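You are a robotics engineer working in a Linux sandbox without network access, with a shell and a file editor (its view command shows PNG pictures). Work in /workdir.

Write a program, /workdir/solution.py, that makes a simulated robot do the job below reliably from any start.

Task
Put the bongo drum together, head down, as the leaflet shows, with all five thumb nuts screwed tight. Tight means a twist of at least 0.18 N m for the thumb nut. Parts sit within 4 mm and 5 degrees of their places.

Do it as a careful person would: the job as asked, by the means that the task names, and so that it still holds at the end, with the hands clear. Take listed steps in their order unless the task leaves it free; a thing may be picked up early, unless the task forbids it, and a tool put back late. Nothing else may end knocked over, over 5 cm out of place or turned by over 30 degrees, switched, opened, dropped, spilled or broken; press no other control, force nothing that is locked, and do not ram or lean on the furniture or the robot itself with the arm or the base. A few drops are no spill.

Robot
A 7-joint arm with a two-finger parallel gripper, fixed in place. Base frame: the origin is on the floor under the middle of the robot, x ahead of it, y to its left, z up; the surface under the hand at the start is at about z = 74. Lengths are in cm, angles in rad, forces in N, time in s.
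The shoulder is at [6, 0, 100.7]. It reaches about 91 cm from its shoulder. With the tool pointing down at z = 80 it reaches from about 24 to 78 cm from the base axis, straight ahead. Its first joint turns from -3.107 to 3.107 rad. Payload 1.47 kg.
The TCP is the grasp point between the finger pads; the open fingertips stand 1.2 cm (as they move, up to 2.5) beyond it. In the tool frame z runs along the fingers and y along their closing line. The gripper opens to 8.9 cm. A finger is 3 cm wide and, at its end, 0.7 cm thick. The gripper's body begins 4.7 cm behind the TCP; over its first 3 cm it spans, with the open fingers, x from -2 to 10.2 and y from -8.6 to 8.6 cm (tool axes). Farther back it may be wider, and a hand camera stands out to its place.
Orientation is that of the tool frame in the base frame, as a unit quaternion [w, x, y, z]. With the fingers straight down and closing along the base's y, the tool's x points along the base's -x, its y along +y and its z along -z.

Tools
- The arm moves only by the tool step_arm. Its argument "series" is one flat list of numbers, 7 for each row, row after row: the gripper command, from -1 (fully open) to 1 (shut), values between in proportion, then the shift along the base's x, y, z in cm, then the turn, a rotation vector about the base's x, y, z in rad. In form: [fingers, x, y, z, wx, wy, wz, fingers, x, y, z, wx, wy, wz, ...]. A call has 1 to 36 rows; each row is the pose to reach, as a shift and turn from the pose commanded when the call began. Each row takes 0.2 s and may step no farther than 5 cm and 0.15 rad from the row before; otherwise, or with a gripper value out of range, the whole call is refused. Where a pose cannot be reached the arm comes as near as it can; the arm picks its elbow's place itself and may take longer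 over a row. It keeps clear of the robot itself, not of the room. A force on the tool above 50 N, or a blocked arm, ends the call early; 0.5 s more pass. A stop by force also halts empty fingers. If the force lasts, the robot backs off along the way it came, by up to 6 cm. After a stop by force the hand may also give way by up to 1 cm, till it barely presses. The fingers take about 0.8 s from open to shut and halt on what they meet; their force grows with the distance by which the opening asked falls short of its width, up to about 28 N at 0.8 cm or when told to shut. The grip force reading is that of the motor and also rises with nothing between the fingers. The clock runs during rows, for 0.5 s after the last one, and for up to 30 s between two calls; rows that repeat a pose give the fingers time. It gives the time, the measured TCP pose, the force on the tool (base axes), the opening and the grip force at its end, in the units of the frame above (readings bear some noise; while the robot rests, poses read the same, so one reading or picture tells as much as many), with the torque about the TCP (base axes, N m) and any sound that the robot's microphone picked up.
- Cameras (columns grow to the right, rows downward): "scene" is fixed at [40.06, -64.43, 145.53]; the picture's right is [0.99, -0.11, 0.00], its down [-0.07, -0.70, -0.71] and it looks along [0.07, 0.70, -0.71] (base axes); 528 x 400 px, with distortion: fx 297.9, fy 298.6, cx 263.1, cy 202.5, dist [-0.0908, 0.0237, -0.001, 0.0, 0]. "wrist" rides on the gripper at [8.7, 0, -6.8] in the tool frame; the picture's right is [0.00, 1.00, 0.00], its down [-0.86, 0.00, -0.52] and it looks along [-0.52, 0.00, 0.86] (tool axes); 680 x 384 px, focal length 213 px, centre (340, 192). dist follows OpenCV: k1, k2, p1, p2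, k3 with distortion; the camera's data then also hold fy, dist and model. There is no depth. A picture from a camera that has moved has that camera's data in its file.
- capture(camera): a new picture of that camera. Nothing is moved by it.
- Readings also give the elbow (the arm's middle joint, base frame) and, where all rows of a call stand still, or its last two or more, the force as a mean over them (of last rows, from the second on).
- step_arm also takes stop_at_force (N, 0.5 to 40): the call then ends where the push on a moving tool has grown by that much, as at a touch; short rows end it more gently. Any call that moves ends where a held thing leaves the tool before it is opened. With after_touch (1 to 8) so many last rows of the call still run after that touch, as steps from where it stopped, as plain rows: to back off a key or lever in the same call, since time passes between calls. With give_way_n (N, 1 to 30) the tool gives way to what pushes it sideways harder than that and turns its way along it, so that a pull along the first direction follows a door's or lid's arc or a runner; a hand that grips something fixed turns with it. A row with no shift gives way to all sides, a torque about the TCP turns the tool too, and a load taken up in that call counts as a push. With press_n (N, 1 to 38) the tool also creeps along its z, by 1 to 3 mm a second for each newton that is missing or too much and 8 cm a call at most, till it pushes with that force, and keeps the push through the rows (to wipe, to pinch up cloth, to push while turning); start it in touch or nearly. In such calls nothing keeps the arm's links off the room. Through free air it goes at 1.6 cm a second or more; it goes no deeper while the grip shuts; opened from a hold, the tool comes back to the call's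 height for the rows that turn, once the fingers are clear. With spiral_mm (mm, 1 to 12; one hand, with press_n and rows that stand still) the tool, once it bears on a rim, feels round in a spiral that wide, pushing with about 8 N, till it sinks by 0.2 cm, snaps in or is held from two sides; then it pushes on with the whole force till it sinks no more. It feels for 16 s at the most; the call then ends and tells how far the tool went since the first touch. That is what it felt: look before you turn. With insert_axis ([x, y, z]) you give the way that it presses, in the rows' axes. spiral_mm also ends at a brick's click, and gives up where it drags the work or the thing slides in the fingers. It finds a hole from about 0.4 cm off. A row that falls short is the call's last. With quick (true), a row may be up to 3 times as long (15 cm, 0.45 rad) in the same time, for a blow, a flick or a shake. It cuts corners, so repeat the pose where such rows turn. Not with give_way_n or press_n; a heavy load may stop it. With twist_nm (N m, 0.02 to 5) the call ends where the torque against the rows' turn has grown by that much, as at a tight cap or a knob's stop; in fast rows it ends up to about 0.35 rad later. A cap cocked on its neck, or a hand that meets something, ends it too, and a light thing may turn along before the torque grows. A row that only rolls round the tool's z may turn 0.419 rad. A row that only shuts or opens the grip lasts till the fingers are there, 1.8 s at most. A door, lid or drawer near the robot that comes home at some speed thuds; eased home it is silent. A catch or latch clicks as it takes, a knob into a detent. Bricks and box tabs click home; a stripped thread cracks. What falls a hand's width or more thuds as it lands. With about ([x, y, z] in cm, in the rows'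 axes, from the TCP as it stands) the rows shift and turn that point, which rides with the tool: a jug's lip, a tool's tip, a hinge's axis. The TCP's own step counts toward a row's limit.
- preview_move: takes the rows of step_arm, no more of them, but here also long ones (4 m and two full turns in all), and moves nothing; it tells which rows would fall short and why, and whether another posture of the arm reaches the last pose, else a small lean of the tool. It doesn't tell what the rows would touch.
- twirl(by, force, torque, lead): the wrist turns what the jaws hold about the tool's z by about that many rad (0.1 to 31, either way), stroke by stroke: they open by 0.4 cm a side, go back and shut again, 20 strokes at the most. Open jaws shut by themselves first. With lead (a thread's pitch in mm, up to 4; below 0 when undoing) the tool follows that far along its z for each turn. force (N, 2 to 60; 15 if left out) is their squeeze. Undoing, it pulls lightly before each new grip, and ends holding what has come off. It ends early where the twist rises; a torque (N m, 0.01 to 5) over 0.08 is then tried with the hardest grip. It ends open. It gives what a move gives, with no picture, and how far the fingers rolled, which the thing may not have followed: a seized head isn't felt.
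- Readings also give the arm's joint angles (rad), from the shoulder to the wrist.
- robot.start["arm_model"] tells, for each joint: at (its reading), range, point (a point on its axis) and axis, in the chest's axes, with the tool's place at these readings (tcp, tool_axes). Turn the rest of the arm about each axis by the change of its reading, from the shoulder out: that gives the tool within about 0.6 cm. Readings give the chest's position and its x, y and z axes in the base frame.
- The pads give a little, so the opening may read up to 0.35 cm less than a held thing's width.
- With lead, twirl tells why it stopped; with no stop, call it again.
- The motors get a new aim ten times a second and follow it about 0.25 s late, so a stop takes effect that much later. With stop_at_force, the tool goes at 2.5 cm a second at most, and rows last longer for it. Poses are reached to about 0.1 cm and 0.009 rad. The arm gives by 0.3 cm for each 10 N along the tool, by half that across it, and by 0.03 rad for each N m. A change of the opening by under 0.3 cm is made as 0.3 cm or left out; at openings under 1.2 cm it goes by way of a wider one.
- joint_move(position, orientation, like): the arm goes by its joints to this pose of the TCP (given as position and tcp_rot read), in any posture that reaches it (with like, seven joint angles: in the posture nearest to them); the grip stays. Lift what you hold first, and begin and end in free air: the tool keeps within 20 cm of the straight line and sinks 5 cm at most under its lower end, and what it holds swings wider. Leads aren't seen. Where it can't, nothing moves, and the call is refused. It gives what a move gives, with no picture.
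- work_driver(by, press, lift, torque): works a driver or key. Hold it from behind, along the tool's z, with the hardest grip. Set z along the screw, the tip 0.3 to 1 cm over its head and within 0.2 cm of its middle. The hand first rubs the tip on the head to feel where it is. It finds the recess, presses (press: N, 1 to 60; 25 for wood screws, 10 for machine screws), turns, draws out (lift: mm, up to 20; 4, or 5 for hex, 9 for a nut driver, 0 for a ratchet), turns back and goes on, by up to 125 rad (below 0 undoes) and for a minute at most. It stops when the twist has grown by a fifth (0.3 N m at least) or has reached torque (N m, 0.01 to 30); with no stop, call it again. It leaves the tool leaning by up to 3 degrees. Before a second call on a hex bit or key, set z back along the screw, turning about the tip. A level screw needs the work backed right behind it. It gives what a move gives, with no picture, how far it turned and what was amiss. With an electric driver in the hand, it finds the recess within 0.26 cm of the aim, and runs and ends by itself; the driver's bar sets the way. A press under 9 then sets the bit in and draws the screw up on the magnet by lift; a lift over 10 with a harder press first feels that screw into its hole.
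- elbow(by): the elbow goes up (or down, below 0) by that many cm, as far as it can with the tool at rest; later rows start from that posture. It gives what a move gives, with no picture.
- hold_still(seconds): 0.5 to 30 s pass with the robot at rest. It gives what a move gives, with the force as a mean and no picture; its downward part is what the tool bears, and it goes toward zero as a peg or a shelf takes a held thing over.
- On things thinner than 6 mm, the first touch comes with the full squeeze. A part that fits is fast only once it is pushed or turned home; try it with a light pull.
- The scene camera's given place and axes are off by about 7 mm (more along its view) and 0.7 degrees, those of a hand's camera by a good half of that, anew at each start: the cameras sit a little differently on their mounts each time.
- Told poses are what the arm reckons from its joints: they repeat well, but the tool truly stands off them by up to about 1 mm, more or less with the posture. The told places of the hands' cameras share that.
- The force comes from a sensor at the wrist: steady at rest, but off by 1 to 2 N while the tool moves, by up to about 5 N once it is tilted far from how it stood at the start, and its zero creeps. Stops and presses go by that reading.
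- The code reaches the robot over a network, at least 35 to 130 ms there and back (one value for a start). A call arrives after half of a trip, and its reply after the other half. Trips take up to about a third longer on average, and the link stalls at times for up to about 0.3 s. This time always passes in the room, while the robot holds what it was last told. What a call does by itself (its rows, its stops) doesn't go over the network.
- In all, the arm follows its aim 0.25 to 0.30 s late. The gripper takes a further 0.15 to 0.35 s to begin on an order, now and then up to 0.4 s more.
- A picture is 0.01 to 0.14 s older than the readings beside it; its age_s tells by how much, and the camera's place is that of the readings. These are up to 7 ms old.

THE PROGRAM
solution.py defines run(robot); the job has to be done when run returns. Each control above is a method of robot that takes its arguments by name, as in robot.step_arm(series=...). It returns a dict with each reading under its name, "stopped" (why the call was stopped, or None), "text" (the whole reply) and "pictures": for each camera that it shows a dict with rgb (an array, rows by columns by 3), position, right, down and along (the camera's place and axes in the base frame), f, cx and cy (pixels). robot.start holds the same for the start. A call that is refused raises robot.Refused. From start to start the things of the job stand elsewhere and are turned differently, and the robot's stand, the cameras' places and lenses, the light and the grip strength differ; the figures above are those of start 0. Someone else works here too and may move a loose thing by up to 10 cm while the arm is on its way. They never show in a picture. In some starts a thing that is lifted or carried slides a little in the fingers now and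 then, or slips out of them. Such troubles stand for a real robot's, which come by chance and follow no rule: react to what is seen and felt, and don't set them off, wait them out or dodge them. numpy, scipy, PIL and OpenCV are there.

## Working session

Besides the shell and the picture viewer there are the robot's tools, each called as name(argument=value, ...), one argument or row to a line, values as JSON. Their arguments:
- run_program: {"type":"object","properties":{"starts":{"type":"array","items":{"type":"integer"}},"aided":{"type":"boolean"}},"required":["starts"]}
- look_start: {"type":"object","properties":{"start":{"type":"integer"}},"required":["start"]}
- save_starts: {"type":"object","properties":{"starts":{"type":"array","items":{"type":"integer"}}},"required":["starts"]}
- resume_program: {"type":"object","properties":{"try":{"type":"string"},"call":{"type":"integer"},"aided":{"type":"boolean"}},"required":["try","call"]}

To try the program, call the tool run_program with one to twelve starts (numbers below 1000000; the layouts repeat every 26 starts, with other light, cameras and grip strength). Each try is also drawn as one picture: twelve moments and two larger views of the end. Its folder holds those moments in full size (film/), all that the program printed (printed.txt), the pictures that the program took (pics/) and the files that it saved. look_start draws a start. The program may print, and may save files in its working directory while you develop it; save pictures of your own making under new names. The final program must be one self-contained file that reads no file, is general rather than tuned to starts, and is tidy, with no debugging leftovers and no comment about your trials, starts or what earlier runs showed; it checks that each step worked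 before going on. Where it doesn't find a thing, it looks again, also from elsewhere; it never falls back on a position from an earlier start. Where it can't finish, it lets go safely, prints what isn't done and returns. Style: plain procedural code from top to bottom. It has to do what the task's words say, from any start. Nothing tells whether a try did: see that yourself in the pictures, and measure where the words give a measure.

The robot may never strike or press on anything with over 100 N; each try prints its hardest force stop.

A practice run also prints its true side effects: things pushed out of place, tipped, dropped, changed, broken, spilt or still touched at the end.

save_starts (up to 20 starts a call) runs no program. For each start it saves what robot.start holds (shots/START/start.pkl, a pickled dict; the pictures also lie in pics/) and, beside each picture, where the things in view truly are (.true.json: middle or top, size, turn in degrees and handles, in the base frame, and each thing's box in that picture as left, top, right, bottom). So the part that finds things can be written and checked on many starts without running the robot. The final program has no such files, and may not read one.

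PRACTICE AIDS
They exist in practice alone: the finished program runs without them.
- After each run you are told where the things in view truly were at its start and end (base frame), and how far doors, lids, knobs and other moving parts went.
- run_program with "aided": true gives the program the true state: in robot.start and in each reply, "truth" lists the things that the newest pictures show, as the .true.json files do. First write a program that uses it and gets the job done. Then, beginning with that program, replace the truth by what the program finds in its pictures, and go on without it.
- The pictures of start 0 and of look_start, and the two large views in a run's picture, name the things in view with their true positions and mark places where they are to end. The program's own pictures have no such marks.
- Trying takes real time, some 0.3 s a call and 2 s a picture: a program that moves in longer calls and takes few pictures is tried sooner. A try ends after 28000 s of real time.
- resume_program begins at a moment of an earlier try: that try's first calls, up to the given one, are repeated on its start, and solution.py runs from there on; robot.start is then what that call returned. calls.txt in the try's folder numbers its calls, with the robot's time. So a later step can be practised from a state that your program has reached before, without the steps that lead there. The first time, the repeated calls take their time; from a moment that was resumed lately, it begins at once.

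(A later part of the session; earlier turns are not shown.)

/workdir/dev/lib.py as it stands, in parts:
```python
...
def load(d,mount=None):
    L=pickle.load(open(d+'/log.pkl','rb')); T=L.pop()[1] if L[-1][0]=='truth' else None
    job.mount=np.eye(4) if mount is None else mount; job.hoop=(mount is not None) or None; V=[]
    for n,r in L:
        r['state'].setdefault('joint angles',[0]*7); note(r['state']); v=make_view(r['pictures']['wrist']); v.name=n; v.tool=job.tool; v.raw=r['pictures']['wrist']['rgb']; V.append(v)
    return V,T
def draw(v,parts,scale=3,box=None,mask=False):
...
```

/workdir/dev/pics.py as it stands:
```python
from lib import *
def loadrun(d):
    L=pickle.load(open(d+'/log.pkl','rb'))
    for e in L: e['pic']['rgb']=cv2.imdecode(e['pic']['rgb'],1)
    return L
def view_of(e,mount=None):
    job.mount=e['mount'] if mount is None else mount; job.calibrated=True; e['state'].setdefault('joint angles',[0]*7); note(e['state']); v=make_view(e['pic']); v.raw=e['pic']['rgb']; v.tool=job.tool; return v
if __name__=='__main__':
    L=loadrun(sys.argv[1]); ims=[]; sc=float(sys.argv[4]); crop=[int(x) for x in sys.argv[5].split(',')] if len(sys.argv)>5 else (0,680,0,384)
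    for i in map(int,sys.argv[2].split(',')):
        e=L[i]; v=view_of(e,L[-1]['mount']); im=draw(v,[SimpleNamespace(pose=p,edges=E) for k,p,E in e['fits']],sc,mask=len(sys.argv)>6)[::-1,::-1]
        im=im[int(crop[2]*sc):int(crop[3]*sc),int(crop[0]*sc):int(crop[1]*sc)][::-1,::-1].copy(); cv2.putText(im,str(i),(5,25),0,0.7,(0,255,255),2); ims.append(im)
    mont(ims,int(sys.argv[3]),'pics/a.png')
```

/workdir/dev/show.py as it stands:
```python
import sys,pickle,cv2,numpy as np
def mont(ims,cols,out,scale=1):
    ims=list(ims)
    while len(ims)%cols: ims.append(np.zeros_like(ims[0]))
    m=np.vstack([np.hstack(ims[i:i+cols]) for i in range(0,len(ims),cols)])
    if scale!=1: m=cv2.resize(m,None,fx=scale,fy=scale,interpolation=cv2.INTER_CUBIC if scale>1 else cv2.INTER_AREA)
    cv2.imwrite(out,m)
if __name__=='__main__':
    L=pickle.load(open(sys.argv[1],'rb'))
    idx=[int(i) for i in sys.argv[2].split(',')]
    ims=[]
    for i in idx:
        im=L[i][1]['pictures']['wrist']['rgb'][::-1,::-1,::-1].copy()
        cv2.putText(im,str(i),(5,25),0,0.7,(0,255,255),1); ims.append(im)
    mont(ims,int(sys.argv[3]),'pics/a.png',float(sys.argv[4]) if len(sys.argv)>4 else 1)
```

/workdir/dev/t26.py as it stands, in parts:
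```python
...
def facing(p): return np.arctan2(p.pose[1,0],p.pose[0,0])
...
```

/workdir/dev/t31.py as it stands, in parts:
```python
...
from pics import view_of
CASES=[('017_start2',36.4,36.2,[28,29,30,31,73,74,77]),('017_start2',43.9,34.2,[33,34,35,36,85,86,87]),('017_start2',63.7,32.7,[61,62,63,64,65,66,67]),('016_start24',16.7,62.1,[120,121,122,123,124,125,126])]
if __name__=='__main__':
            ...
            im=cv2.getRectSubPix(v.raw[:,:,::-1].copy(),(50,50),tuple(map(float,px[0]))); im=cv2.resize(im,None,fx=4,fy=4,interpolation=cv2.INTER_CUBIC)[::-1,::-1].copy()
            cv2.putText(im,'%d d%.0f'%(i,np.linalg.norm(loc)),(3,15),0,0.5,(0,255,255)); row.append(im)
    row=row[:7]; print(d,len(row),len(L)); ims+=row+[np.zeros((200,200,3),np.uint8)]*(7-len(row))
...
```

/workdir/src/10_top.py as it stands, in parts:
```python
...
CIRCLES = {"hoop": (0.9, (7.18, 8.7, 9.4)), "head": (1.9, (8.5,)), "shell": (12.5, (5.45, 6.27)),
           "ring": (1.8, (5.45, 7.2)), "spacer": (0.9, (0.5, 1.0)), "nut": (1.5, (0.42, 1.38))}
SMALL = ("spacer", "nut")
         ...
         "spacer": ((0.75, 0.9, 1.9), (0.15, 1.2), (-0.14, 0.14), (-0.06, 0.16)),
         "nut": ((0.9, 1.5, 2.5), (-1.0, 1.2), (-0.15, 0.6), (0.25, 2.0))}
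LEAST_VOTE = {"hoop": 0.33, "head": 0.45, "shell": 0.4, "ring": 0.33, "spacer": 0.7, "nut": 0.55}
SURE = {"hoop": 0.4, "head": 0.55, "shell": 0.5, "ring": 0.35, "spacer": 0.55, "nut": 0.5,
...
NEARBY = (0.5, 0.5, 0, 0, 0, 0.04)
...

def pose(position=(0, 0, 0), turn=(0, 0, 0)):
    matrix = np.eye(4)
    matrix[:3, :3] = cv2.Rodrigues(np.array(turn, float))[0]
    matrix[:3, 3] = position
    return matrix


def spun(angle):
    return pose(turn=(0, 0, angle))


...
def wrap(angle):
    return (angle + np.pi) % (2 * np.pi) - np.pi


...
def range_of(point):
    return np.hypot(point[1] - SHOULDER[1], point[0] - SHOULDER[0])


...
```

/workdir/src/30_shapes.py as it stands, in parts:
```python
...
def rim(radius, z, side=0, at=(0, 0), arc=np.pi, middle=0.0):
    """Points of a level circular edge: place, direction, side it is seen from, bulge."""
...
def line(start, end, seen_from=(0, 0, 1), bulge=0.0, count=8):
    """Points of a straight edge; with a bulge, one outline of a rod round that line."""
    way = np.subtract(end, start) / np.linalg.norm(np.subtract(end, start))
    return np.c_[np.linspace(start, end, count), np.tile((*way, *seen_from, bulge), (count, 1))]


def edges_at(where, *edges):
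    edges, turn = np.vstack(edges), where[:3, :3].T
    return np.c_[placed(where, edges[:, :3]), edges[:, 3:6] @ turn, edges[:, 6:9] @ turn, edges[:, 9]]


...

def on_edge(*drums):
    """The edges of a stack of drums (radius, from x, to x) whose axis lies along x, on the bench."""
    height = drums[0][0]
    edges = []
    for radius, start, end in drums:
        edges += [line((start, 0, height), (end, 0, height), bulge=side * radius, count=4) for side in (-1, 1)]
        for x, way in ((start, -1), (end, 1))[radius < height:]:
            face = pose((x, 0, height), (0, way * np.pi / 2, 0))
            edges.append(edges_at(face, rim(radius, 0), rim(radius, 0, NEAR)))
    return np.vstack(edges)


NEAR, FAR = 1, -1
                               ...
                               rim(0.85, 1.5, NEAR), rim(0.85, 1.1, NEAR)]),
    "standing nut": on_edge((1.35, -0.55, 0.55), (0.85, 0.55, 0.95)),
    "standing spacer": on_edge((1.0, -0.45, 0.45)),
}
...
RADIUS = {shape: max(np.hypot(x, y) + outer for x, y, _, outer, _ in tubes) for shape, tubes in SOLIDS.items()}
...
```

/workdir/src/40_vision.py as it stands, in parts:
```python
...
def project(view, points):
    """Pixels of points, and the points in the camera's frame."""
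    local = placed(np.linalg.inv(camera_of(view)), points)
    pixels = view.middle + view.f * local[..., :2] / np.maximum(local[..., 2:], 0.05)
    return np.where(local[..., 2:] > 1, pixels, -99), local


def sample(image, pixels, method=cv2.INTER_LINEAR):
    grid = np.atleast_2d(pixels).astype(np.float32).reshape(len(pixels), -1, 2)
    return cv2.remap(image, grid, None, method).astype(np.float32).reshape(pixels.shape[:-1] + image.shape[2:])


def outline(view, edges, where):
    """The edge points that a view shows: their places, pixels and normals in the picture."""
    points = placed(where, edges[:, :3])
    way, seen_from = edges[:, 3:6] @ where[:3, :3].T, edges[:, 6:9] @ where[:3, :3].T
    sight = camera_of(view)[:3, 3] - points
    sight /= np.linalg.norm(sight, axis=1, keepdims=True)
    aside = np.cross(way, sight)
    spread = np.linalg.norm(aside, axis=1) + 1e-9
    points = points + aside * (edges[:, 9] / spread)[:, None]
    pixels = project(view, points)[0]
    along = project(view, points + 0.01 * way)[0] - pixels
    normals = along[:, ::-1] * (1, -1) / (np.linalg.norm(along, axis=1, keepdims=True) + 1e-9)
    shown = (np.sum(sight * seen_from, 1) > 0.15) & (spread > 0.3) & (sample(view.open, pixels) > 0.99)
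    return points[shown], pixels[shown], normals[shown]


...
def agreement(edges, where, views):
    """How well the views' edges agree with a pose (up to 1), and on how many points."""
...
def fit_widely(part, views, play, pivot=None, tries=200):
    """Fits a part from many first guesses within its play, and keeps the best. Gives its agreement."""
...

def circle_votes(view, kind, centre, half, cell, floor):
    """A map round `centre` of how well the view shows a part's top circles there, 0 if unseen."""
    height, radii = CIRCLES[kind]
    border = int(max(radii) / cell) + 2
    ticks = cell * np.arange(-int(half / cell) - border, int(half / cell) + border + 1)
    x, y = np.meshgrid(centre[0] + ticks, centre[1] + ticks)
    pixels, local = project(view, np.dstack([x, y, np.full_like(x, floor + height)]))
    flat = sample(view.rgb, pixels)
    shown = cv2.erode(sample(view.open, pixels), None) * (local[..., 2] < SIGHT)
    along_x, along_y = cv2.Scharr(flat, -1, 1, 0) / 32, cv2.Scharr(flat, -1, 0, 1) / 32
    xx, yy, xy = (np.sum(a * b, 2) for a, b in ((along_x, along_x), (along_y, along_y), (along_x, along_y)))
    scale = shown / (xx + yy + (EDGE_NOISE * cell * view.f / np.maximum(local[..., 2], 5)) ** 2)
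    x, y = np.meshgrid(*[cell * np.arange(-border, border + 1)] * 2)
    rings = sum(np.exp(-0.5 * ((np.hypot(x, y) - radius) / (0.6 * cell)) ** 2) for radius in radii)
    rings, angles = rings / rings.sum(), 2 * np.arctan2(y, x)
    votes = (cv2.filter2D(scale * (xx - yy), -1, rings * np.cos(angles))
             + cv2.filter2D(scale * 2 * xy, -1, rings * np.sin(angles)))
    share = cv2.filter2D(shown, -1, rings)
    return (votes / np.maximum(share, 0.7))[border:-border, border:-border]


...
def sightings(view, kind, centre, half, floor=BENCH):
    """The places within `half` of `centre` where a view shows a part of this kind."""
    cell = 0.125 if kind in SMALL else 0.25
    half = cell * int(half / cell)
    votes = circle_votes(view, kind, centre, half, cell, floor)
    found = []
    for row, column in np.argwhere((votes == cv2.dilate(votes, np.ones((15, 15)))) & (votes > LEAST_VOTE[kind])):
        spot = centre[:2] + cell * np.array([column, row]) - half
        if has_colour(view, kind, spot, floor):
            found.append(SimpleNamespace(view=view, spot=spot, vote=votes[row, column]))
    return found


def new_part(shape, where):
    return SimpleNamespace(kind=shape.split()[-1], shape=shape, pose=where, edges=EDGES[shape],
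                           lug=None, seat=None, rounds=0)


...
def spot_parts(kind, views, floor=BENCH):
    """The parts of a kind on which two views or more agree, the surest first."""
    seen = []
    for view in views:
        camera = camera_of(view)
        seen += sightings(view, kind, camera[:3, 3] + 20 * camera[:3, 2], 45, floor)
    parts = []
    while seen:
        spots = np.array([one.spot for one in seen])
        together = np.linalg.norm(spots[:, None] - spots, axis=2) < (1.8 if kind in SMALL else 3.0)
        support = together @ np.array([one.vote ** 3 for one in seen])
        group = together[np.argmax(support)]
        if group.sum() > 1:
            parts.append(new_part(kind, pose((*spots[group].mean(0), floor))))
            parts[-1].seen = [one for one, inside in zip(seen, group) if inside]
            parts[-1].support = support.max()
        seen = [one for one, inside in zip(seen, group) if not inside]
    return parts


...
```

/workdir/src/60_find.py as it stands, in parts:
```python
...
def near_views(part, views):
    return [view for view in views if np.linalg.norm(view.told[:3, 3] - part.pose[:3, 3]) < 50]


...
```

View /workdir/pics/a.png

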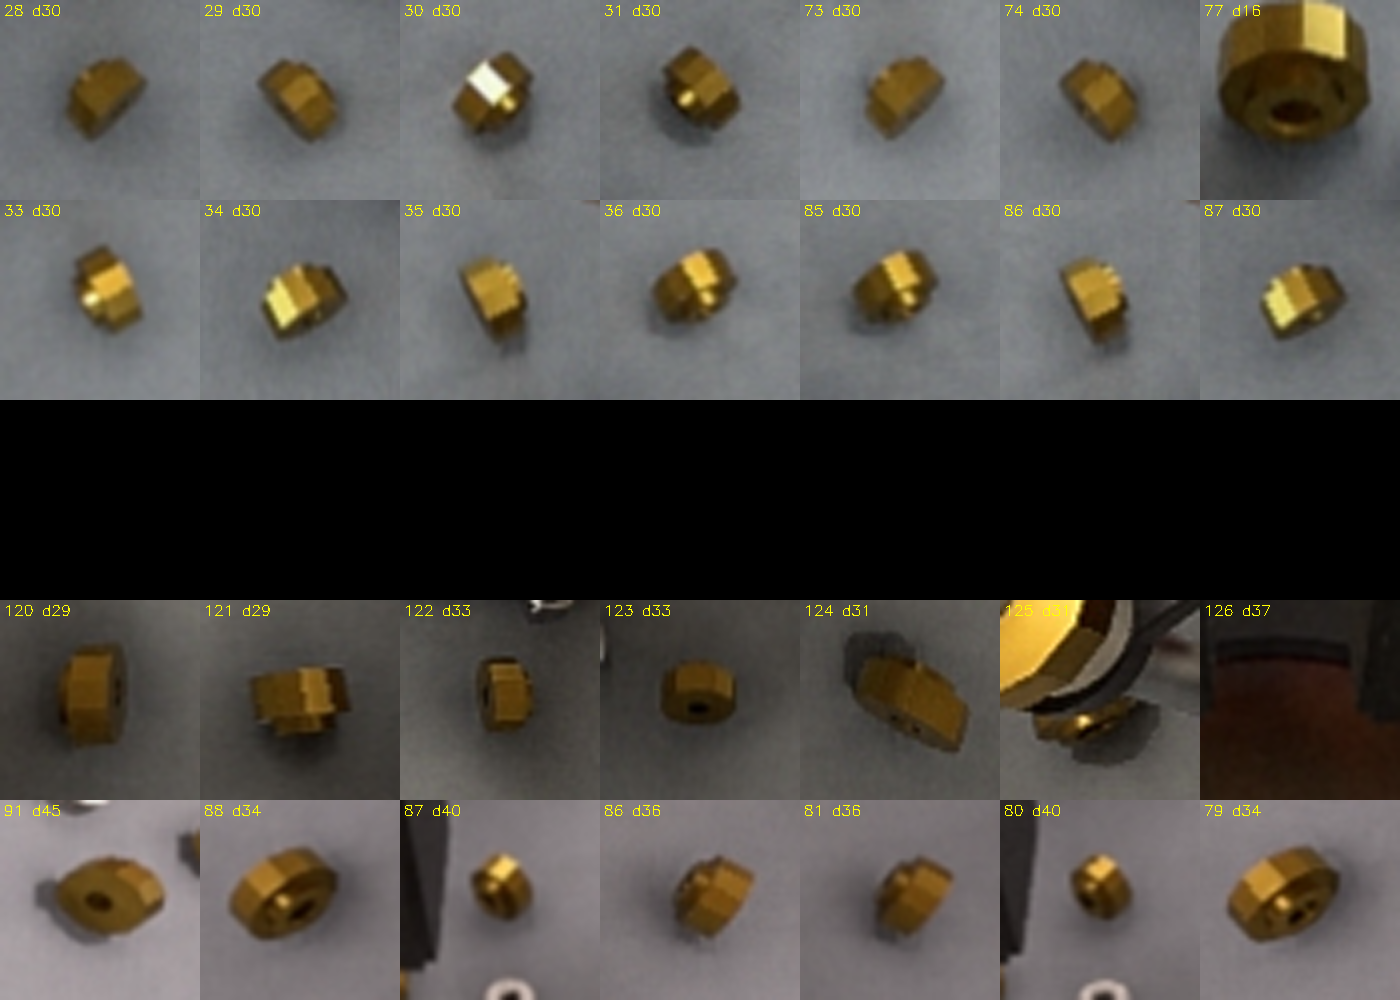

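```bash
cd /workdir && cat > dev/t32.py <<'E'
# blob candidates + stance scores
from lib import *
from pics import view_of
import functools
@functools.lru_cache(2)
def LL(d): return pickle.load(open('runs/'+d+'/log.pkl','rb'))
def VV(d,idx):
    V=[]
    for i in idx:
        e=dict(LL(d)[i]); e['pic']=dict(e['pic'],rgb=cv2.imdecode(e['pic']['rgb'],1)); V.append(view_of(e)); V[-1].i=i
    return V
def seen(d,x,y,dmax=40):
    out=[]
    for i,e in enumerate(LL(d)):
        p=e['pic']; loc=np.array([p['right'],p['down'],p['along']])@(np.array([x,y,75])-p['position']); u=np.array([340,192])+213*loc[:2]/loc[2]
        if loc[2]>0 and np.linalg.norm(loc)<dmax and 10<u[0]<670 and 10<u[1]<374: out.append(i)
    return out
if __name__=='__main__':
    print(seen('017_start2',63.7,32.7,50))
    ims=[]
    for i in seen('017_start2',63.7,32.7,48)[-21:]:
        v=VV('017_start2',[i])[0]; px,loc=project(v,np.array([[63.7,32.7,74.8]]))
        im=cv2.getRectSubPix(v.raw[:,:,::-1].copy(),(50,50),tuple(map(float,px[0]))); im=cv2.resize(im,None,fx=4,fy=4,interpolation=cv2.INTER_CUBIC)[::-1,::-1].copy()
        cv2.putText(im,'%d d%.0f'%(i,np.linalg.norm(loc)),(3,15),0,0.5,(0,255,255)); ims.append(im)
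    mont(ims+[ims[0]*0]*(21-len(ims)),7,'pics/a.png')
E
python dev/t32.py
```

```text
[5, 11, 27, 30, 31, 33, 35, 36, 37, 38, 39, 40, 41, 47, 58, 59, 75, 76, 77, 78, 79, 85, 86, 88]
```

View /workdir/pics/a.png

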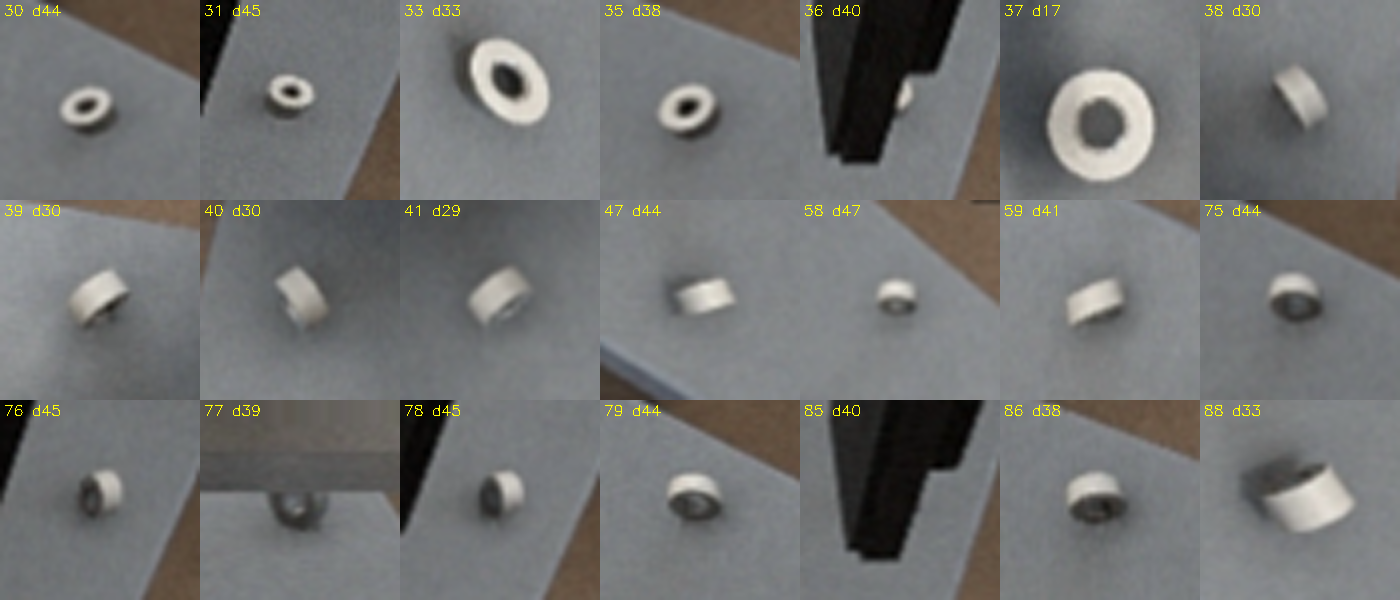

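```bash
cd /workdir && cp -r src src_v3a && python - <<'E'
import re
def sub(f,a,b):
    s=open(f).read(); assert s.count(a)==1,(f,a,s.count(a)); open(f,'w').write(s.replace(a,b))
T='src/10_top.py'; V='src/40_vision.py'
sub(T,'''           "ring": (1.8, (5.45, 7.2)), "spacer": (0.9, (0.5, 1.0)), "nut": (1.5, (0.42, 1.38))}''',
'''           "ring": (1.8, (5.45, 7.2)), "spacer": (0.9, (0.5, 1.0)), "nut": (1.5, (0.42, 1.38)),
           "standing spacer": (1.8, (1.0,)), "standing nut": (1.4, (1.4,))}
TONES = {"standing spacer": (0, 1, 0), "standing nut": (0, 1, -1)}   # bright, and yellow''')
sub(T,'''         "nut": ((0.9, 1.5, 2.5), (-1.0, 1.2), (-0.15, 0.6), (0.25, 2.0))}''',
'''         "nut": ((0.9, 1.5, 2.5), (-1.0, 1.2), (-0.15, 0.6), (0.25, 2.0)),
         "standing spacer": ((0.25, 1.8, 2.4), (0.1, 1.2), (-0.14, 0.14), (-0.06, 0.16)),
         "standing nut": ((0.5, 1.4, 3.0), (-1.3, 1.2), (-0.15, 0.7), (0.25, 2.0))}''')
sub(T,'''"spacer": 0.7, "nut": 0.55}''','''"spacer": 0.7, "nut": 0.55,
              "standing spacer": 0.15, "standing nut": 0.35}''')
sub(V,'''def circle_votes(view, kind, centre, half, cell, floor):
    """A map round `centre` of how well the view shows a part's top circles there, 0 if unseen."""
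    height, radii = CIRCLES[kind]''','''def votes_for(view, shape, centre, half, cell, floor):
    """A map round `centre` of how well the view shows a part's top circles, or its patch of colour; 0 if unseen."""
    height, radii = CIRCLES[shape]''')
sub(V,'''    along_x, along_y = cv2.Scharr(flat''','''    if shape in TONES:
        tone = np.log(flat + 5) @ np.float32(TONES[shape])
        patches = cv2.morphologyEx(tone, cv2.MORPH_TOPHAT, np.ones((3 * border, 3 * border)))
        return cv2.GaussianBlur(patches * shown, (0, 0), border / 2.5)[border:-border, border:-border]
    along_x, along_y = cv2.Scharr(flat''')
sub(V,'''    cell = 0.125 if kind in SMALL else 0.25
    half = cell * int(half / cell)
    votes = circle_votes(view, kind, centre, half, cell, floor)''','''    cell = 0.125 if RADIUS[kind] < 2 else 0.25
    half = cell * int(half / cell)
    votes = votes_for(view, kind, centre, half, cell, floor)''')
sub(V,'''(1.8 if kind in SMALL else 3.0)''','''(1.8 if RADIUS[kind] < 2 else 3.0)''')
E
cat > dev/t33.py <<'E'
from t32 import *
CASES=[('017_start2','nut',[(36.4,36.2)],[28,29,30,31]),('017_start2','nut',[(36.4,36.2),(43.9,34.2)],[33,34,35,36]),('017_start2','nut',[(36.4,36.2),(43.9,34.2)],range(45,61)),
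('017_start2','spacer',[(63.7,32.7)],[38,39,40,41]),('017_start2','spacer',[(63.7,32.7)],range(45,61)),('016_start24','nut',[(16.7,62.1)],[120,121,122,123]),('016_start24','nut',[(16.7,62.1)],range(120,127)),('017_start10','nut',[(44,32.8)],range(78,85))]
if __name__=='__main__':
  for d,kind,P,idx in CASES:
    V=VV(d,idx); t=time.time(); F=spot_parts('standing '+kind,V); C=spot_parts(kind,V); print(d,kind,len(V),'%.1fs'%(time.time()-t),len(F),len(C))
    for p in F[:14]:
        tag='TRUE' if any(np.linalg.norm(p.pose[:2,3]-q)<1.5 for q in P) else 'flat' if any(np.linalg.norm((p.pose-q.pose)[:2,3])<1.5 for q in C) else ''
        print('   ',p.pose[:2,3].round(1),'%.2f'%p.support,np.round([o.vote for o in p.seen],2),'spread %.2f'%np.std([o.spot for o in p.seen],0).max(),tag)
E
python dev/t33.py
```

```text
017_start2 nut 4 0.8s 5 5
    [31.8 41.1] 3.45 [0.96 0.95 0.91 0.98] spread 0.09 flat
    [42.3 45. ] 3.25 [1.03 0.83 0.84 1.  ] spread 0.15 flat
    [43.8 34.5] 2.91 [0.9  0.9  0.78 0.99] spread 0.07 flat
    [60.1 41.1] 2.24 [1.06 1.01] spread 0.12 flat
    [36.5 36.4] 1.35 [0.73 0.71 0.49 0.78] spread 0.19 TRUE
017_start2 nut 4 0.8s 5 5
    [31.9 41.1] 4.18 [1.03 0.98 0.98 1.07] spread 0.07 flat
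    [42.3 44.9] 3.57 [1.   0.93 0.89 1.02] spread 0.07 flat
    [60.1 41.1] 3.23 [1.06 1.01 1.  ] spread 0.08 flat
    [36.4 36.3] 2.18 [0.84 0.86 0.78 0.78] spread 0.03 TRUE
    [44.  34.4] 1.57 [0.7  0.7  0.7  0.81] spread 0.09 TRUE
017_start2 nut 16 3.0s 7 5
    [31.5 41.2] 3.13 [0.95 0.87 0.9  0.42 0.92] spread 0.57 flat
    [42.4 44.7] 2.86 [0.41 0.94 0.86 0.79 0.94] spread 0.59 flat
    [60.5 41. ] 2.02 [0.41 1.03 0.95] spread 0.38 flat
    [44.  34.5] 1.26 [0.77 0.67 0.4  0.57 0.63] spread 0.20 TRUE
    [36.5 36.4] 1.16 [0.72 0.66 0.59 0.67] spread 0.15 TRUE
    [-7.3 84.2] 0.22 [0.53 0.4 ] spread 0.72 
    [-17.2  84.3] 0.19 [0.49 0.42] spread 0.26 
017_start2 spacer 4 0.8s 13 3
    [90.6 44.4] 0.89 [0.94 0.38] spread 0.54 
    [49.6 68. ] 0.75 [0.9  0.29] spread 0.27 
    [56.  67.6] 0.38 [0.51 0.55 0.44] spread 0.08 
    [55.9 41.1] 0.26 [0.43 0.42 0.36 0.39] spread 0.39 flat
    [89.8 48.9] 0.20 [0.26 0.57] spread 0.33 
    [63.6 32.6] 0.20 [0.29 0.41 0.37 0.39] spread 0.09 TRUE
    [49.4 40.5] 0.20 [0.43 0.44 0.33] spread 0.24 flat
    [31.7 35.4] 0.08 [0.37 0.3 ] spread 0.42 flat
    [52.6 55.6] 0.05 [0.3  0.29] spread 0.15 
    [95.8 79.2] 0.04 [0.25 0.28] spread 0.49 
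    [21.6 63.8] 0.03 [0.27 0.25] spread 0.41 
    [63.3 30. ] 0.02 [0.22 0.23] spread 0.80 
    [46.3 29.8] 0.02 [0.21 0.18] spread 0.54 
017_start2 spacer 16 3.2s 65 4
    [-44.7  50.2] 4.73 [1.08 1.12 1.15 0.82] spread 0.29 
    [-10.2  21.3] 3.85 [0.46 0.88 1.   0.94 0.72 0.75 0.77] spread 0.90 
    [-1.9  0.1] 2.93 [1.15 0.99 0.76] spread 0.93 
    [7.6 5.6] 2.71 [0.34 0.39 0.57 0.48 0.55 0.89 1.08 0.43 0.47] spread 0.98 
    [21.  22.1] 2.08 [1.11 0.59 0.56 0.68] spread 0.83 
    [-6.6 20.6] 1.94 [0.73 0.98 0.69 0.65] spread 0.58 
    [44.1 81. ] 1.66 [0.72 0.82 0.9 ] spread 0.63 
    [36.7 82.1] 1.38 [0.79 0.96] spread 0.56 
    [27.7 73.8] 0.98 [0.35 0.47 0.54 0.53 0.55 0.55 0.59] spread 1.05 
    [-3.8  0.5] 0.91 [0.94 0.42] spread 0.37 
    [0.4 3.7] 0.90 [0.75 0.74 0.41] spread 0.41 
    [16.6 85.3] 0.89 [0.25 0.95] spread 0.35 
    [37.7 74.2] 0.88 [0.41 0.62 0.61 0.7 ] spread 1.15 
    [12.2 78.4] 0.82 [0.73 0.76] spread 0.54 
016_start24 nut 4 0.8s 1 1
    [16.7 62.3] 2.92 [0.87 0.85 0.88 0.98] spread 0.08 TRUE
016_start24 nut 7 1.3s 1 1
    [16.7 62.3] 3.63 [0.87 0.85 0.88 0.98 0.89] spread 0.08 TRUE
017_start10 nut 7 1.3s 6 4
    [63.1 55.1] 5.96 [1.04 0.91 0.85 1.05 1.05 1.05] spread 0.16 flat
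    [68.  41.5] 2.93 [0.81 0.78 0.96 0.81 0.8 ] spread 0.10 flat
    [36.5 39. ] 2.61 [1.02 0.96 0.87] spread 0.14 flat
    [43.9 32.9] 2.53 [1.01 0.97 0.85] spread 0.06 TRUE
    [51.2 29.8] 2.45 [0.93 0.43 0.96 0.79 0.46 0.44] spread 0.98 flat
    [97.6 47.5] 0.11 [0.41 0.35] spread 0.34 
```

```bash
cd /workdir && cat > dev/t34.py <<'E'
from t33 import *
from t26 import facing
def stand(p,V,play=(0.3,0.3,0,0,0,0.15),tries=6):
    o=[]
    for a in np.arange(0,2*np.pi if p.kind=='nut' else np.pi,0.4):
        q=new_part('standing '+p.kind,p.pose@spun(a)); o.append((fit_widely(q,V,play,tries=tries),q))
    o.sort(key=lambda x:-x[0]); back=[s for s,q in o if abs(wrap(facing(q.pose)-facing(o[0][1].pose)))>2]
    return o[0][0],o[0][1],(back or [0])[0]
if __name__=='__main__':
  ims=[]
  for d,kind,P,idx in CASES:
    V=VV(d,idx); F=spot_parts('standing '+kind,V); C=spot_parts(kind,V); print(d,kind,len(V))
    F=[p for p in F if range_of(p.pose[:3,3])<90 and range_of(p.pose[:3,3])>15]
    for k,p in enumerate(F):
        tag='TRUE' if any(np.linalg.norm(p.pose[:2,3]-q)<1.5 for q in P) else 'flat' if any(np.linalg.norm((p.pose-q.pose)[:2,3])<1.5 for q in C) else ''
        if k>8 and tag!='TRUE': continue
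        W=near_views(p,V); t=time.time(); s,q,b=stand(p,W); dt=time.time()-t; f=new_part(kind,p.pose); fs=fit_widely(f,W,NEARBY,tries=30)
        print('   ',k,p.pose[:2,3].round(1),'stand %.2f back %.2f flat %.2f'%(s,b,fs),'d %.2f'%np.linalg.norm((q.pose-p.pose)[:2,3]),len(W),'%.1fs'%dt,tag,np.round([agreement(q.edges,q.pose,[v])[0] for v in W],2) if tag=='TRUE' else '')
        if tag=='TRUE' and len(V)==4: ims+=[draw(v,[q],6,(250,250)) for v in V]
  mont(ims,4,'pics/a.png')
E
python dev/t34.py
```

```text
017_start2 nut 4Traceback (most recent call last):
  File "/workdir/dev/t34.py", line 17, in <module>
    W=near_views(p,V); t=time.time(); s,q,b=stand(p,W); dt=time.time()-t; f=new_part(kind,p.pose); fs=fit_widely(f,W,NEARBY,tries=30)
                                            ~~~~~^^^^^
  File "/workdir/dev/t34.py", line 7, in stand
    o.sort(key=lambda x:-x[0]); back=[s for s,q in o if abs(wrap(facing(q.pose)-facing(o[0][1].pose)))>2]
                                                                 ~~~~~~^^^^^^^^
  File "/workdir/dev/t26.py", line 13, in facing
    def facing(p): return np.arctan2(p.pose[1,0],p.pose[0,0])
                                     ^^^^^^
AttributeError: 'numpy.ndarray' object has no attribute 'pose'
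```

View /workdir/pics/a.png

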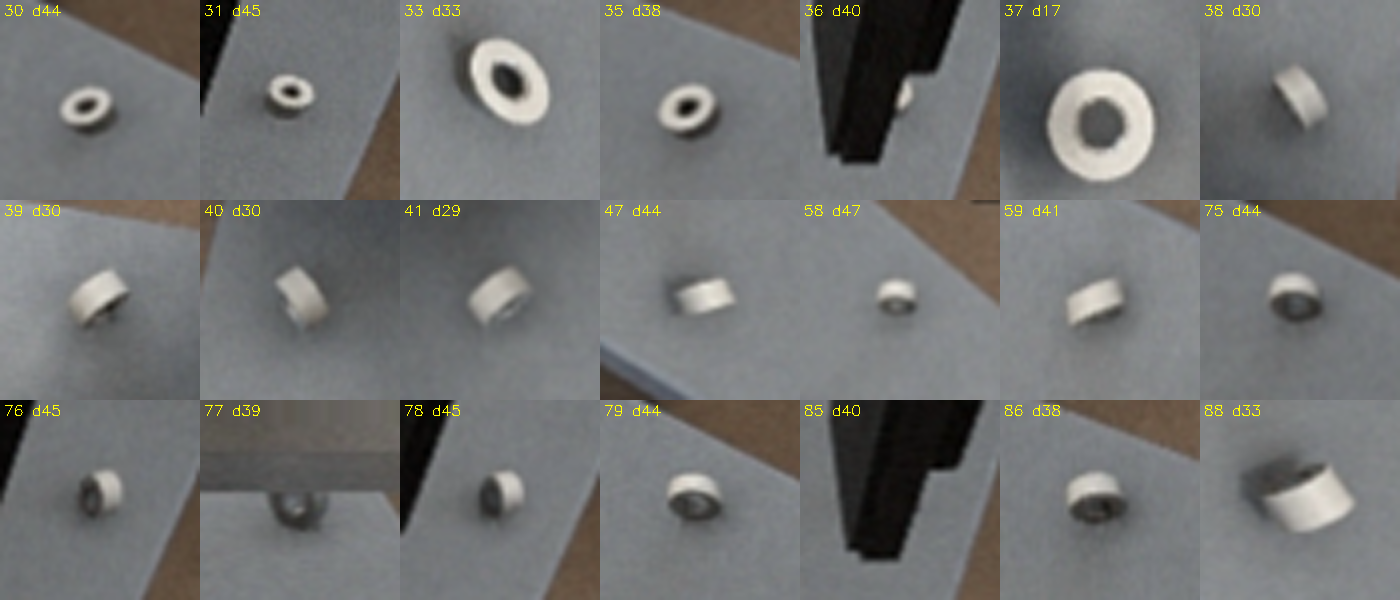

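```bash
cd /workdir && sed -i 's/facing(q.pose)-facing(o\[0\]\[1\].pose)/facing(q)-facing(o[0][1])/' dev/t34.py && python dev/t34.py
```

```text
017_start2 nut 4
    0 [31.8 41.1] stand 0.28 back 0.22 flat 0.94 d 0.15 4 1.1s flat 
    1 [42.3 45. ] stand 0.38 back 0.28 flat 0.93 d 0.09 4 1.0s flat 
    2 [43.8 34.5] stand 0.30 back 0.21 flat 0.95 d 0.14 4 1.0s flat 
    3 [60.1 41.1] stand 0.49 back 0.34 flat 0.88 d 0.19 4 0.7s flat 
    4 [36.5 36.4] stand 0.43 back 0.43 flat 0.48 d 0.21 4 1.1s TRUE [0.49 0.46 0.38 0.32]
017_start2 nut 4
    0 [31.9 41.1] stand 0.35 back 0.24 flat 0.93 d 0.18 4 1.1s flat 
    1 [42.3 44.9] stand 0.36 back 0.22 flat 0.92 d 0.16 4 1.0s flat 
    2 [60.1 41.1] stand 0.52 back 0.41 flat 0.90 d 0.16 4 1.0s flat 
    3 [36.4 36.3] stand 0.61 back 0.37 flat 0.44 d 0.24 4 1.1s TRUE [0.63 0.58 0.56 0.55]
    4 [44.  34.4] stand 0.41 back 0.38 flat 0.43 d 0.13 4 1.1s TRUE [0.31 0.41 0.3  0.46]
017_start2 nut 16
    0 [31.5 41.2] stand 0.27 back 0.25 flat 0.92 d 0.25 8 1.8s flat 
    1 [42.4 44.7] stand 0.30 back 0.23 flat 0.91 d 0.54 7 1.4s flat 
    2 [60.5 41. ] stand 0.37 back 0.30 flat 0.90 d 0.19 5 0.9s flat 
    3 [44.  34.5] stand 0.27 back 0.25 flat 0.36 d 0.13 7 1.4s TRUE [0.19 0.35 0.   0.26 0.29 0.14 0.  ]
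    4 [36.5 36.4] stand 0.40 back 0.36 flat 0.53 d 0.24 7 1.3s TRUE [0.41 0.47 0.   0.   0.3  0.43 0.  ]
    5 [-7.3 84.2] stand 0.00 back 0.00 flat 0.00 d 0.00 0 0.0s  
    6 [-17.2  84.3] stand 0.00 back 0.00 flat 0.00 d 0.00 0 0.0s  
017_start2 spacer 4
    0 [49.6 68. ] stand 0.19 back -0.04 flat 0.17 d 0.63 3 0.3s  
    1 [56.  67.6] stand 0.12 back 0.12 flat 0.12 d 0.37 3 0.3s  
    2 [55.9 41.1] stand 0.30 back 0.11 flat 0.93 d 0.83 4 0.5s flat 
    3 [63.6 32.6] stand 0.54 back 0.09 flat 0.40 d 0.19 4 0.5s TRUE [0.49 0.56 0.42 0.58]
    4 [49.4 40.5] stand 0.14 back 0.08 flat 0.23 d 0.73 4 0.5s flat 
    5 [31.7 35.4] stand 0.34 back 0.19 flat 0.20 d 0.77 4 0.3s flat 
    6 [52.6 55.6] stand 0.15 back 0.00 flat 0.16 d 0.57 4 0.3s  
    7 [21.6 63.8] stand 0.00 back 0.00 flat 0.00 d 0.00 0 0.0s  
    8 [63.3 30. ] stand 0.18 back 0.00 flat 0.11 d 0.37 4 0.5s  
017_start2 spacer 16
    0 [-44.7  50.2] stand 0.58 back 0.00 flat 0.45 d 0.72 4 0.4s  
    1 [-10.2  21.3] stand 0.21 back 0.00 flat 0.34 d 0.08 5 0.6s  
    2 [21.  22.1] stand 0.10 back 0.09 flat 0.06 d 0.27 7 0.8s  
    3 [-6.6 20.6] stand 0.20 back 0.05 flat 0.10 d 0.40 4 0.5s  
    4 [44.1 81. ] stand 0.00 back 0.00 flat 0.00 d 0.00 0 0.0s  
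    5 [36.7 82.1] stand 0.00 back 0.00 flat 0.00 d 0.00 0 0.0s  
    6 [27.7 73.8] stand 0.17 back 0.00 flat 0.16 d 0.20 2 0.2s  
    7 [16.6 85.3] stand 0.00 back 0.00 flat 0.00 d 0.00 0 0.0s  
    8 [37.7 74.2] stand 0.19 back 0.00 flat 0.19 d 0.13 1 0.1s  
    32 [63.5 32.6] stand 0.70 back 0.24 flat 0.41 d 0.29 5 0.4s TRUE [0.54 0.   0.72 0.67 0.  ]
016_start24 nut 4
    0 [16.7 62.3] stand 0.56 back 0.45 flat 0.41 d 0.24 4 1.1s TRUE [0.51 0.51 0.46 0.64]
016_start24 nut 7
    0 [16.7 62.3] stand 0.46 back 0.39 flat 0.31 d 0.27 7 1.9s TRUE [ 0.51  0.51  0.46  0.64  0.59  0.29 -0.02]
017_start10 nut 7
    0 [63.1 55.1] stand 0.33 back 0.23 flat 0.92 d 0.02 7 1.8s flat 
    1 [68.  41.5] stand 0.31 back 0.25 flat 0.95 d 0.19 6 1.6s flat 
    2 [36.5 39. ] stand 0.41 back 0.40 flat 0.35 d 0.03 7 1.3s flat 
    3 [43.9 32.9] stand 0.61 back 0.53 flat 0.37 d 0.12 7 1.2s TRUE [0.   0.74 0.64 0.36 0.   0.   0.  ]
    4 [51.2 29.8] stand 0.31 back 0.23 flat 0.37 d 0.76 7 1.7s flat 
```

View /workdir/pics/a.png

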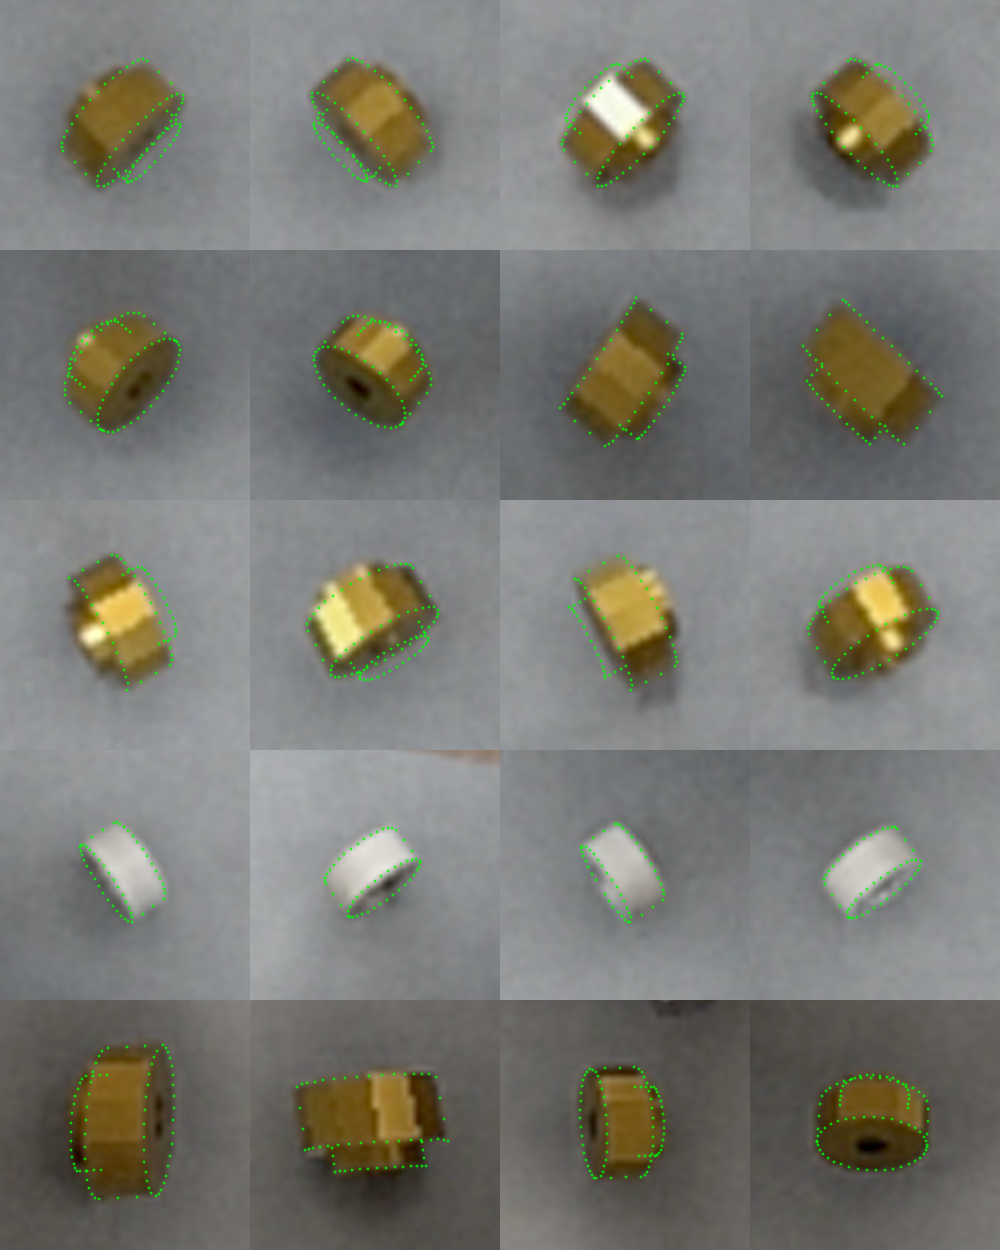

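```bash
cd /workdir && python - <<'E'
def sub(f,a,b):
    s=open(f).read(); assert s.count(a)==1,(f,a,s.count(a)); open(f,'w').write(s.replace(a,b))
S='src/30_shapes.py'; V='src/40_vision.py'
sub(S,'''def on_edge(*drums):
    """The edges of a stack of drums (radius, from x, to x) whose axis lies along x, on the bench."""
    height = drums[0][0]
    edges = []
    for radius, start, end in drums:
        edges += [line((start, 0, height), (end, 0, height), bulge=side * radius, count=4) for side in (-1, 1)]
        for x, way in ((start, -1), (end, 1))[radius < height:]:
            face = pose((x, 0, height), (0, way * np.pi / 2, 0))
            edges.append(edges_at(face, rim(radius, 0), rim(radius, 0, NEAR)))
    return np.vstack(edges)
''','''def on_edge(radius, thickness, *rims):
    """The edges of a disc that stands on the bench with its axis along x, given those of a face."""
    ends = [(side * thickness / 2, 0, radius) for side in (-1, 1)]
    return np.vstack([line(*ends, bulge=side * radius, count=5) for side in (-1, 1)]
                     + [edges_at(pose(end, (0, np.sign(end[0]) * np.pi / 2, 0)), *rims) for end in ends])


def silhouette(*edges):
    """Edges with no side to be seen from: they count only on the part's outline."""
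    return np.vstack(edges) * np.repeat((1, 1, 0, 1), (3, 3, 3, 1))
''')
sub(S,'''    "standing nut": on_edge((1.35, -0.55, 0.55), (0.85, 0.55, 0.95)),
    "standing spacer": on_edge((1.0, -0.45, 0.45)),''','''    "standing nut": silhouette(on_edge(1.35, 1.1, rim(1.35, 0)),
                               edges_at(pose((0.95, 0, 1.35), (0, np.pi / 2, 0)), rim(0.85, 0))),
    "standing spacer": on_edge(1.0, 0.9, rim(1.0, 0), rim(1.0, 0, NEAR)),''')
sub(V,'''    shown = (np.sum(sight * seen_from, 1) > 0.15) & (spread > 0.3) & (sample(view.open, pixels) > 0.99)
''','''    if seen_from.any():
        shown = np.sum(sight * seen_from, 1) > 0.15
    else:
        hull = cv2.convexHull(pixels.astype(np.float32))
        shown = np.array([cv2.pointPolygonTest(hull, pixel, True) < 0.15 for pixel in pixels.tolist()])
    shown &= (spread > 0.3) & (sample(view.open, pixels) > 0.99)
''')
E
sed -i "s/^CASES=\[/CASES=[('016_start4','nut',[],[110,111,112,113]),('016_start8','nut',[],[132,133,134,135]),('017_start2','nut',[(36.4,36.2)],[73,74,75,76]),/" dev/t33.py
python - <<'E'
s=open('/workdir/dev/t34.py').read()
s=s.replace("fs=fit_widely(f,W,NEARBY,tries=30)","fs=fit_widely(f,W,NEARBY,tries=30); us=fit_widely(new_part('upturned nut',p.pose),W,NEARBY,tries=30)").replace("flat %.2f'%(s,b,fs)","flat %.2f up %.2f'%(s,b,fs,us)").replace("    V=VV(d,idx); F","    if kind=='spacer': continue\n    V=VV(d,idx); F")
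open('/workdir/dev/t34.py','w').write(s)
E
python dev/t34.py
```

```text
016_start4 nut 4
    0 [25.9 -9.8] stand 0.45 back 0.31 flat 0.22 up 0.23 d 0.88 4 1.1s flat 
    1 [ 34.1 -30.3] stand 0.64 back 0.63 flat 0.94 up 0.78 d 0.03 4 1.1s flat 
    2 [34.1 -5.5] stand 0.71 back 0.69 flat 0.91 up 0.65 d 0.37 4 1.0s flat 
016_start8 nut 4
    0 [10.7 44.7] stand 0.57 back 0.55 flat 0.91 up 0.81 d 0.15 4 1.1s flat 
017_start2 nut 4
    0 [31.8 41.1] stand 0.59 back 0.57 flat 0.94 up 0.78 d 0.05 4 1.1s flat 
    1 [42.3 45. ] stand 0.64 back 0.63 flat 0.92 up 0.76 d 0.20 4 1.1s flat 
    2 [60.  41.2] stand 0.74 back 0.73 flat 0.88 up 0.66 d 0.16 4 0.9s flat 
    3 [44.  34.4] stand 0.73 back 0.64 flat 0.39 up 0.39 d 0.14 4 1.1s  
    4 [36.5 36.5] stand 0.84 back 0.63 flat 0.50 up 0.46 d 0.26 4 1.1s TRUE [0.79 0.8  0.72 0.79]
017_start2 nut 4
    0 [31.8 41.1] stand 0.59 back 0.55 flat 0.94 up 0.78 d 0.08 4 1.1s flat 
    1 [42.3 45. ] stand 0.64 back 0.62 flat 0.93 up 0.76 d 0.20 4 1.1s flat 
    2 [43.8 34.5] stand 0.62 back 0.59 flat 0.95 up 0.77 d 0.08 4 1.1s flat 
    3 [60.1 41.1] stand 0.69 back 0.69 flat 0.88 up 0.66 d 0.16 4 0.9s flat 
    4 [36.5 36.4] stand 0.84 back 0.63 flat 0.48 up 0.48 d 0.23 4 1.1s TRUE [0.81 0.81 0.71 0.77]
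017_start2 nut 4
    0 [31.9 41.1] stand 0.70 back 0.69 flat 0.93 up 0.74 d 0.21 4 1.2s flat 
    1 [42.3 44.9] stand 0.64 back 0.63 flat 0.92 up 0.76 d 0.15 4 1.1s flat 
    2 [60.1 41.1] stand 0.78 back 0.75 flat 0.90 up 0.71 d 0.13 4 1.0s flat 
    3 [36.4 36.3] stand 0.78 back 0.66 flat 0.44 up 0.37 d 0.22 4 1.1s TRUE [0.75 0.76 0.7  0.69]
    4 [44.  34.4] stand 0.77 back 0.65 flat 0.43 up 0.38 d 0.14 4 1.1s TRUE [0.72 0.68 0.67 0.75]
017_start2 nut 16
    0 [31.5 41.2] stand 0.63 back 0.63 flat 0.92 up 0.81 d 0.57 8 1.9s flat 
    1 [42.4 44.7] stand 0.64 back 0.61 flat 0.91 up 0.82 d 0.21 7 1.6s flat 
    2 [60.5 41. ] stand 0.73 back 0.72 flat 0.90 up 0.77 d 0.19 5 1.1s flat 
    3 [44.  34.5] stand 0.63 back 0.55 flat 0.36 up 0.38 d 0.15 7 1.6s TRUE [0.74 0.61 0.   0.47 0.49 0.27 0.  ]
    4 [36.5 36.4] stand 0.74 back 0.63 flat 0.53 up 0.52 d 0.23 7 1.5s TRUE [0.72 0.74 0.   0.   0.73 0.57 0.  ]
    5 [-7.3 84.2] stand 0.00 back 0.00 flat 0.00 up 0.00 d 0.00 0 0.0s  
    6 [-17.2  84.3] stand 0.00 back 0.00 flat 0.00 up 0.00 d 0.00 0 0.0s  
016_start24 nut 4
    0 [16.7 62.3] stand 0.74 back 0.64 flat 0.41 up 0.37 d 0.26 4 1.1s TRUE [0.67 0.57 0.7  0.78]
016_start24 nut 7
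    0 [16.7 62.3] stand 0.56 back 0.47 flat 0.31 up 0.28 d 0.26 7 2.1s TRUE [0.67 0.57 0.7  0.78 0.7  0.18 0.01]
017_start10 nut 7
    0 [63.1 55.1] stand 0.60 back 0.58 flat 0.92 up 0.67 d 0.18 7 1.8s flat 
    1 [68.  41.5] stand 0.61 back 0.60 flat 0.95 up 0.80 d 0.04 6 1.7s flat 
    2 [36.5 39. ] stand 0.45 back 0.44 flat 0.35 up 0.33 d 0.12 7 1.5s flat 
    3 [43.9 32.9] stand 0.85 back 0.78 flat 0.37 up 0.39 d 0.12 7 1.4s TRUE [0.   0.85 0.78 0.76 0.   0.   0.  ]
    4 [51.2 29.8] stand 0.63 back 0.56 flat 0.37 up 0.40 d 0.81 7 1.8s flat 
```

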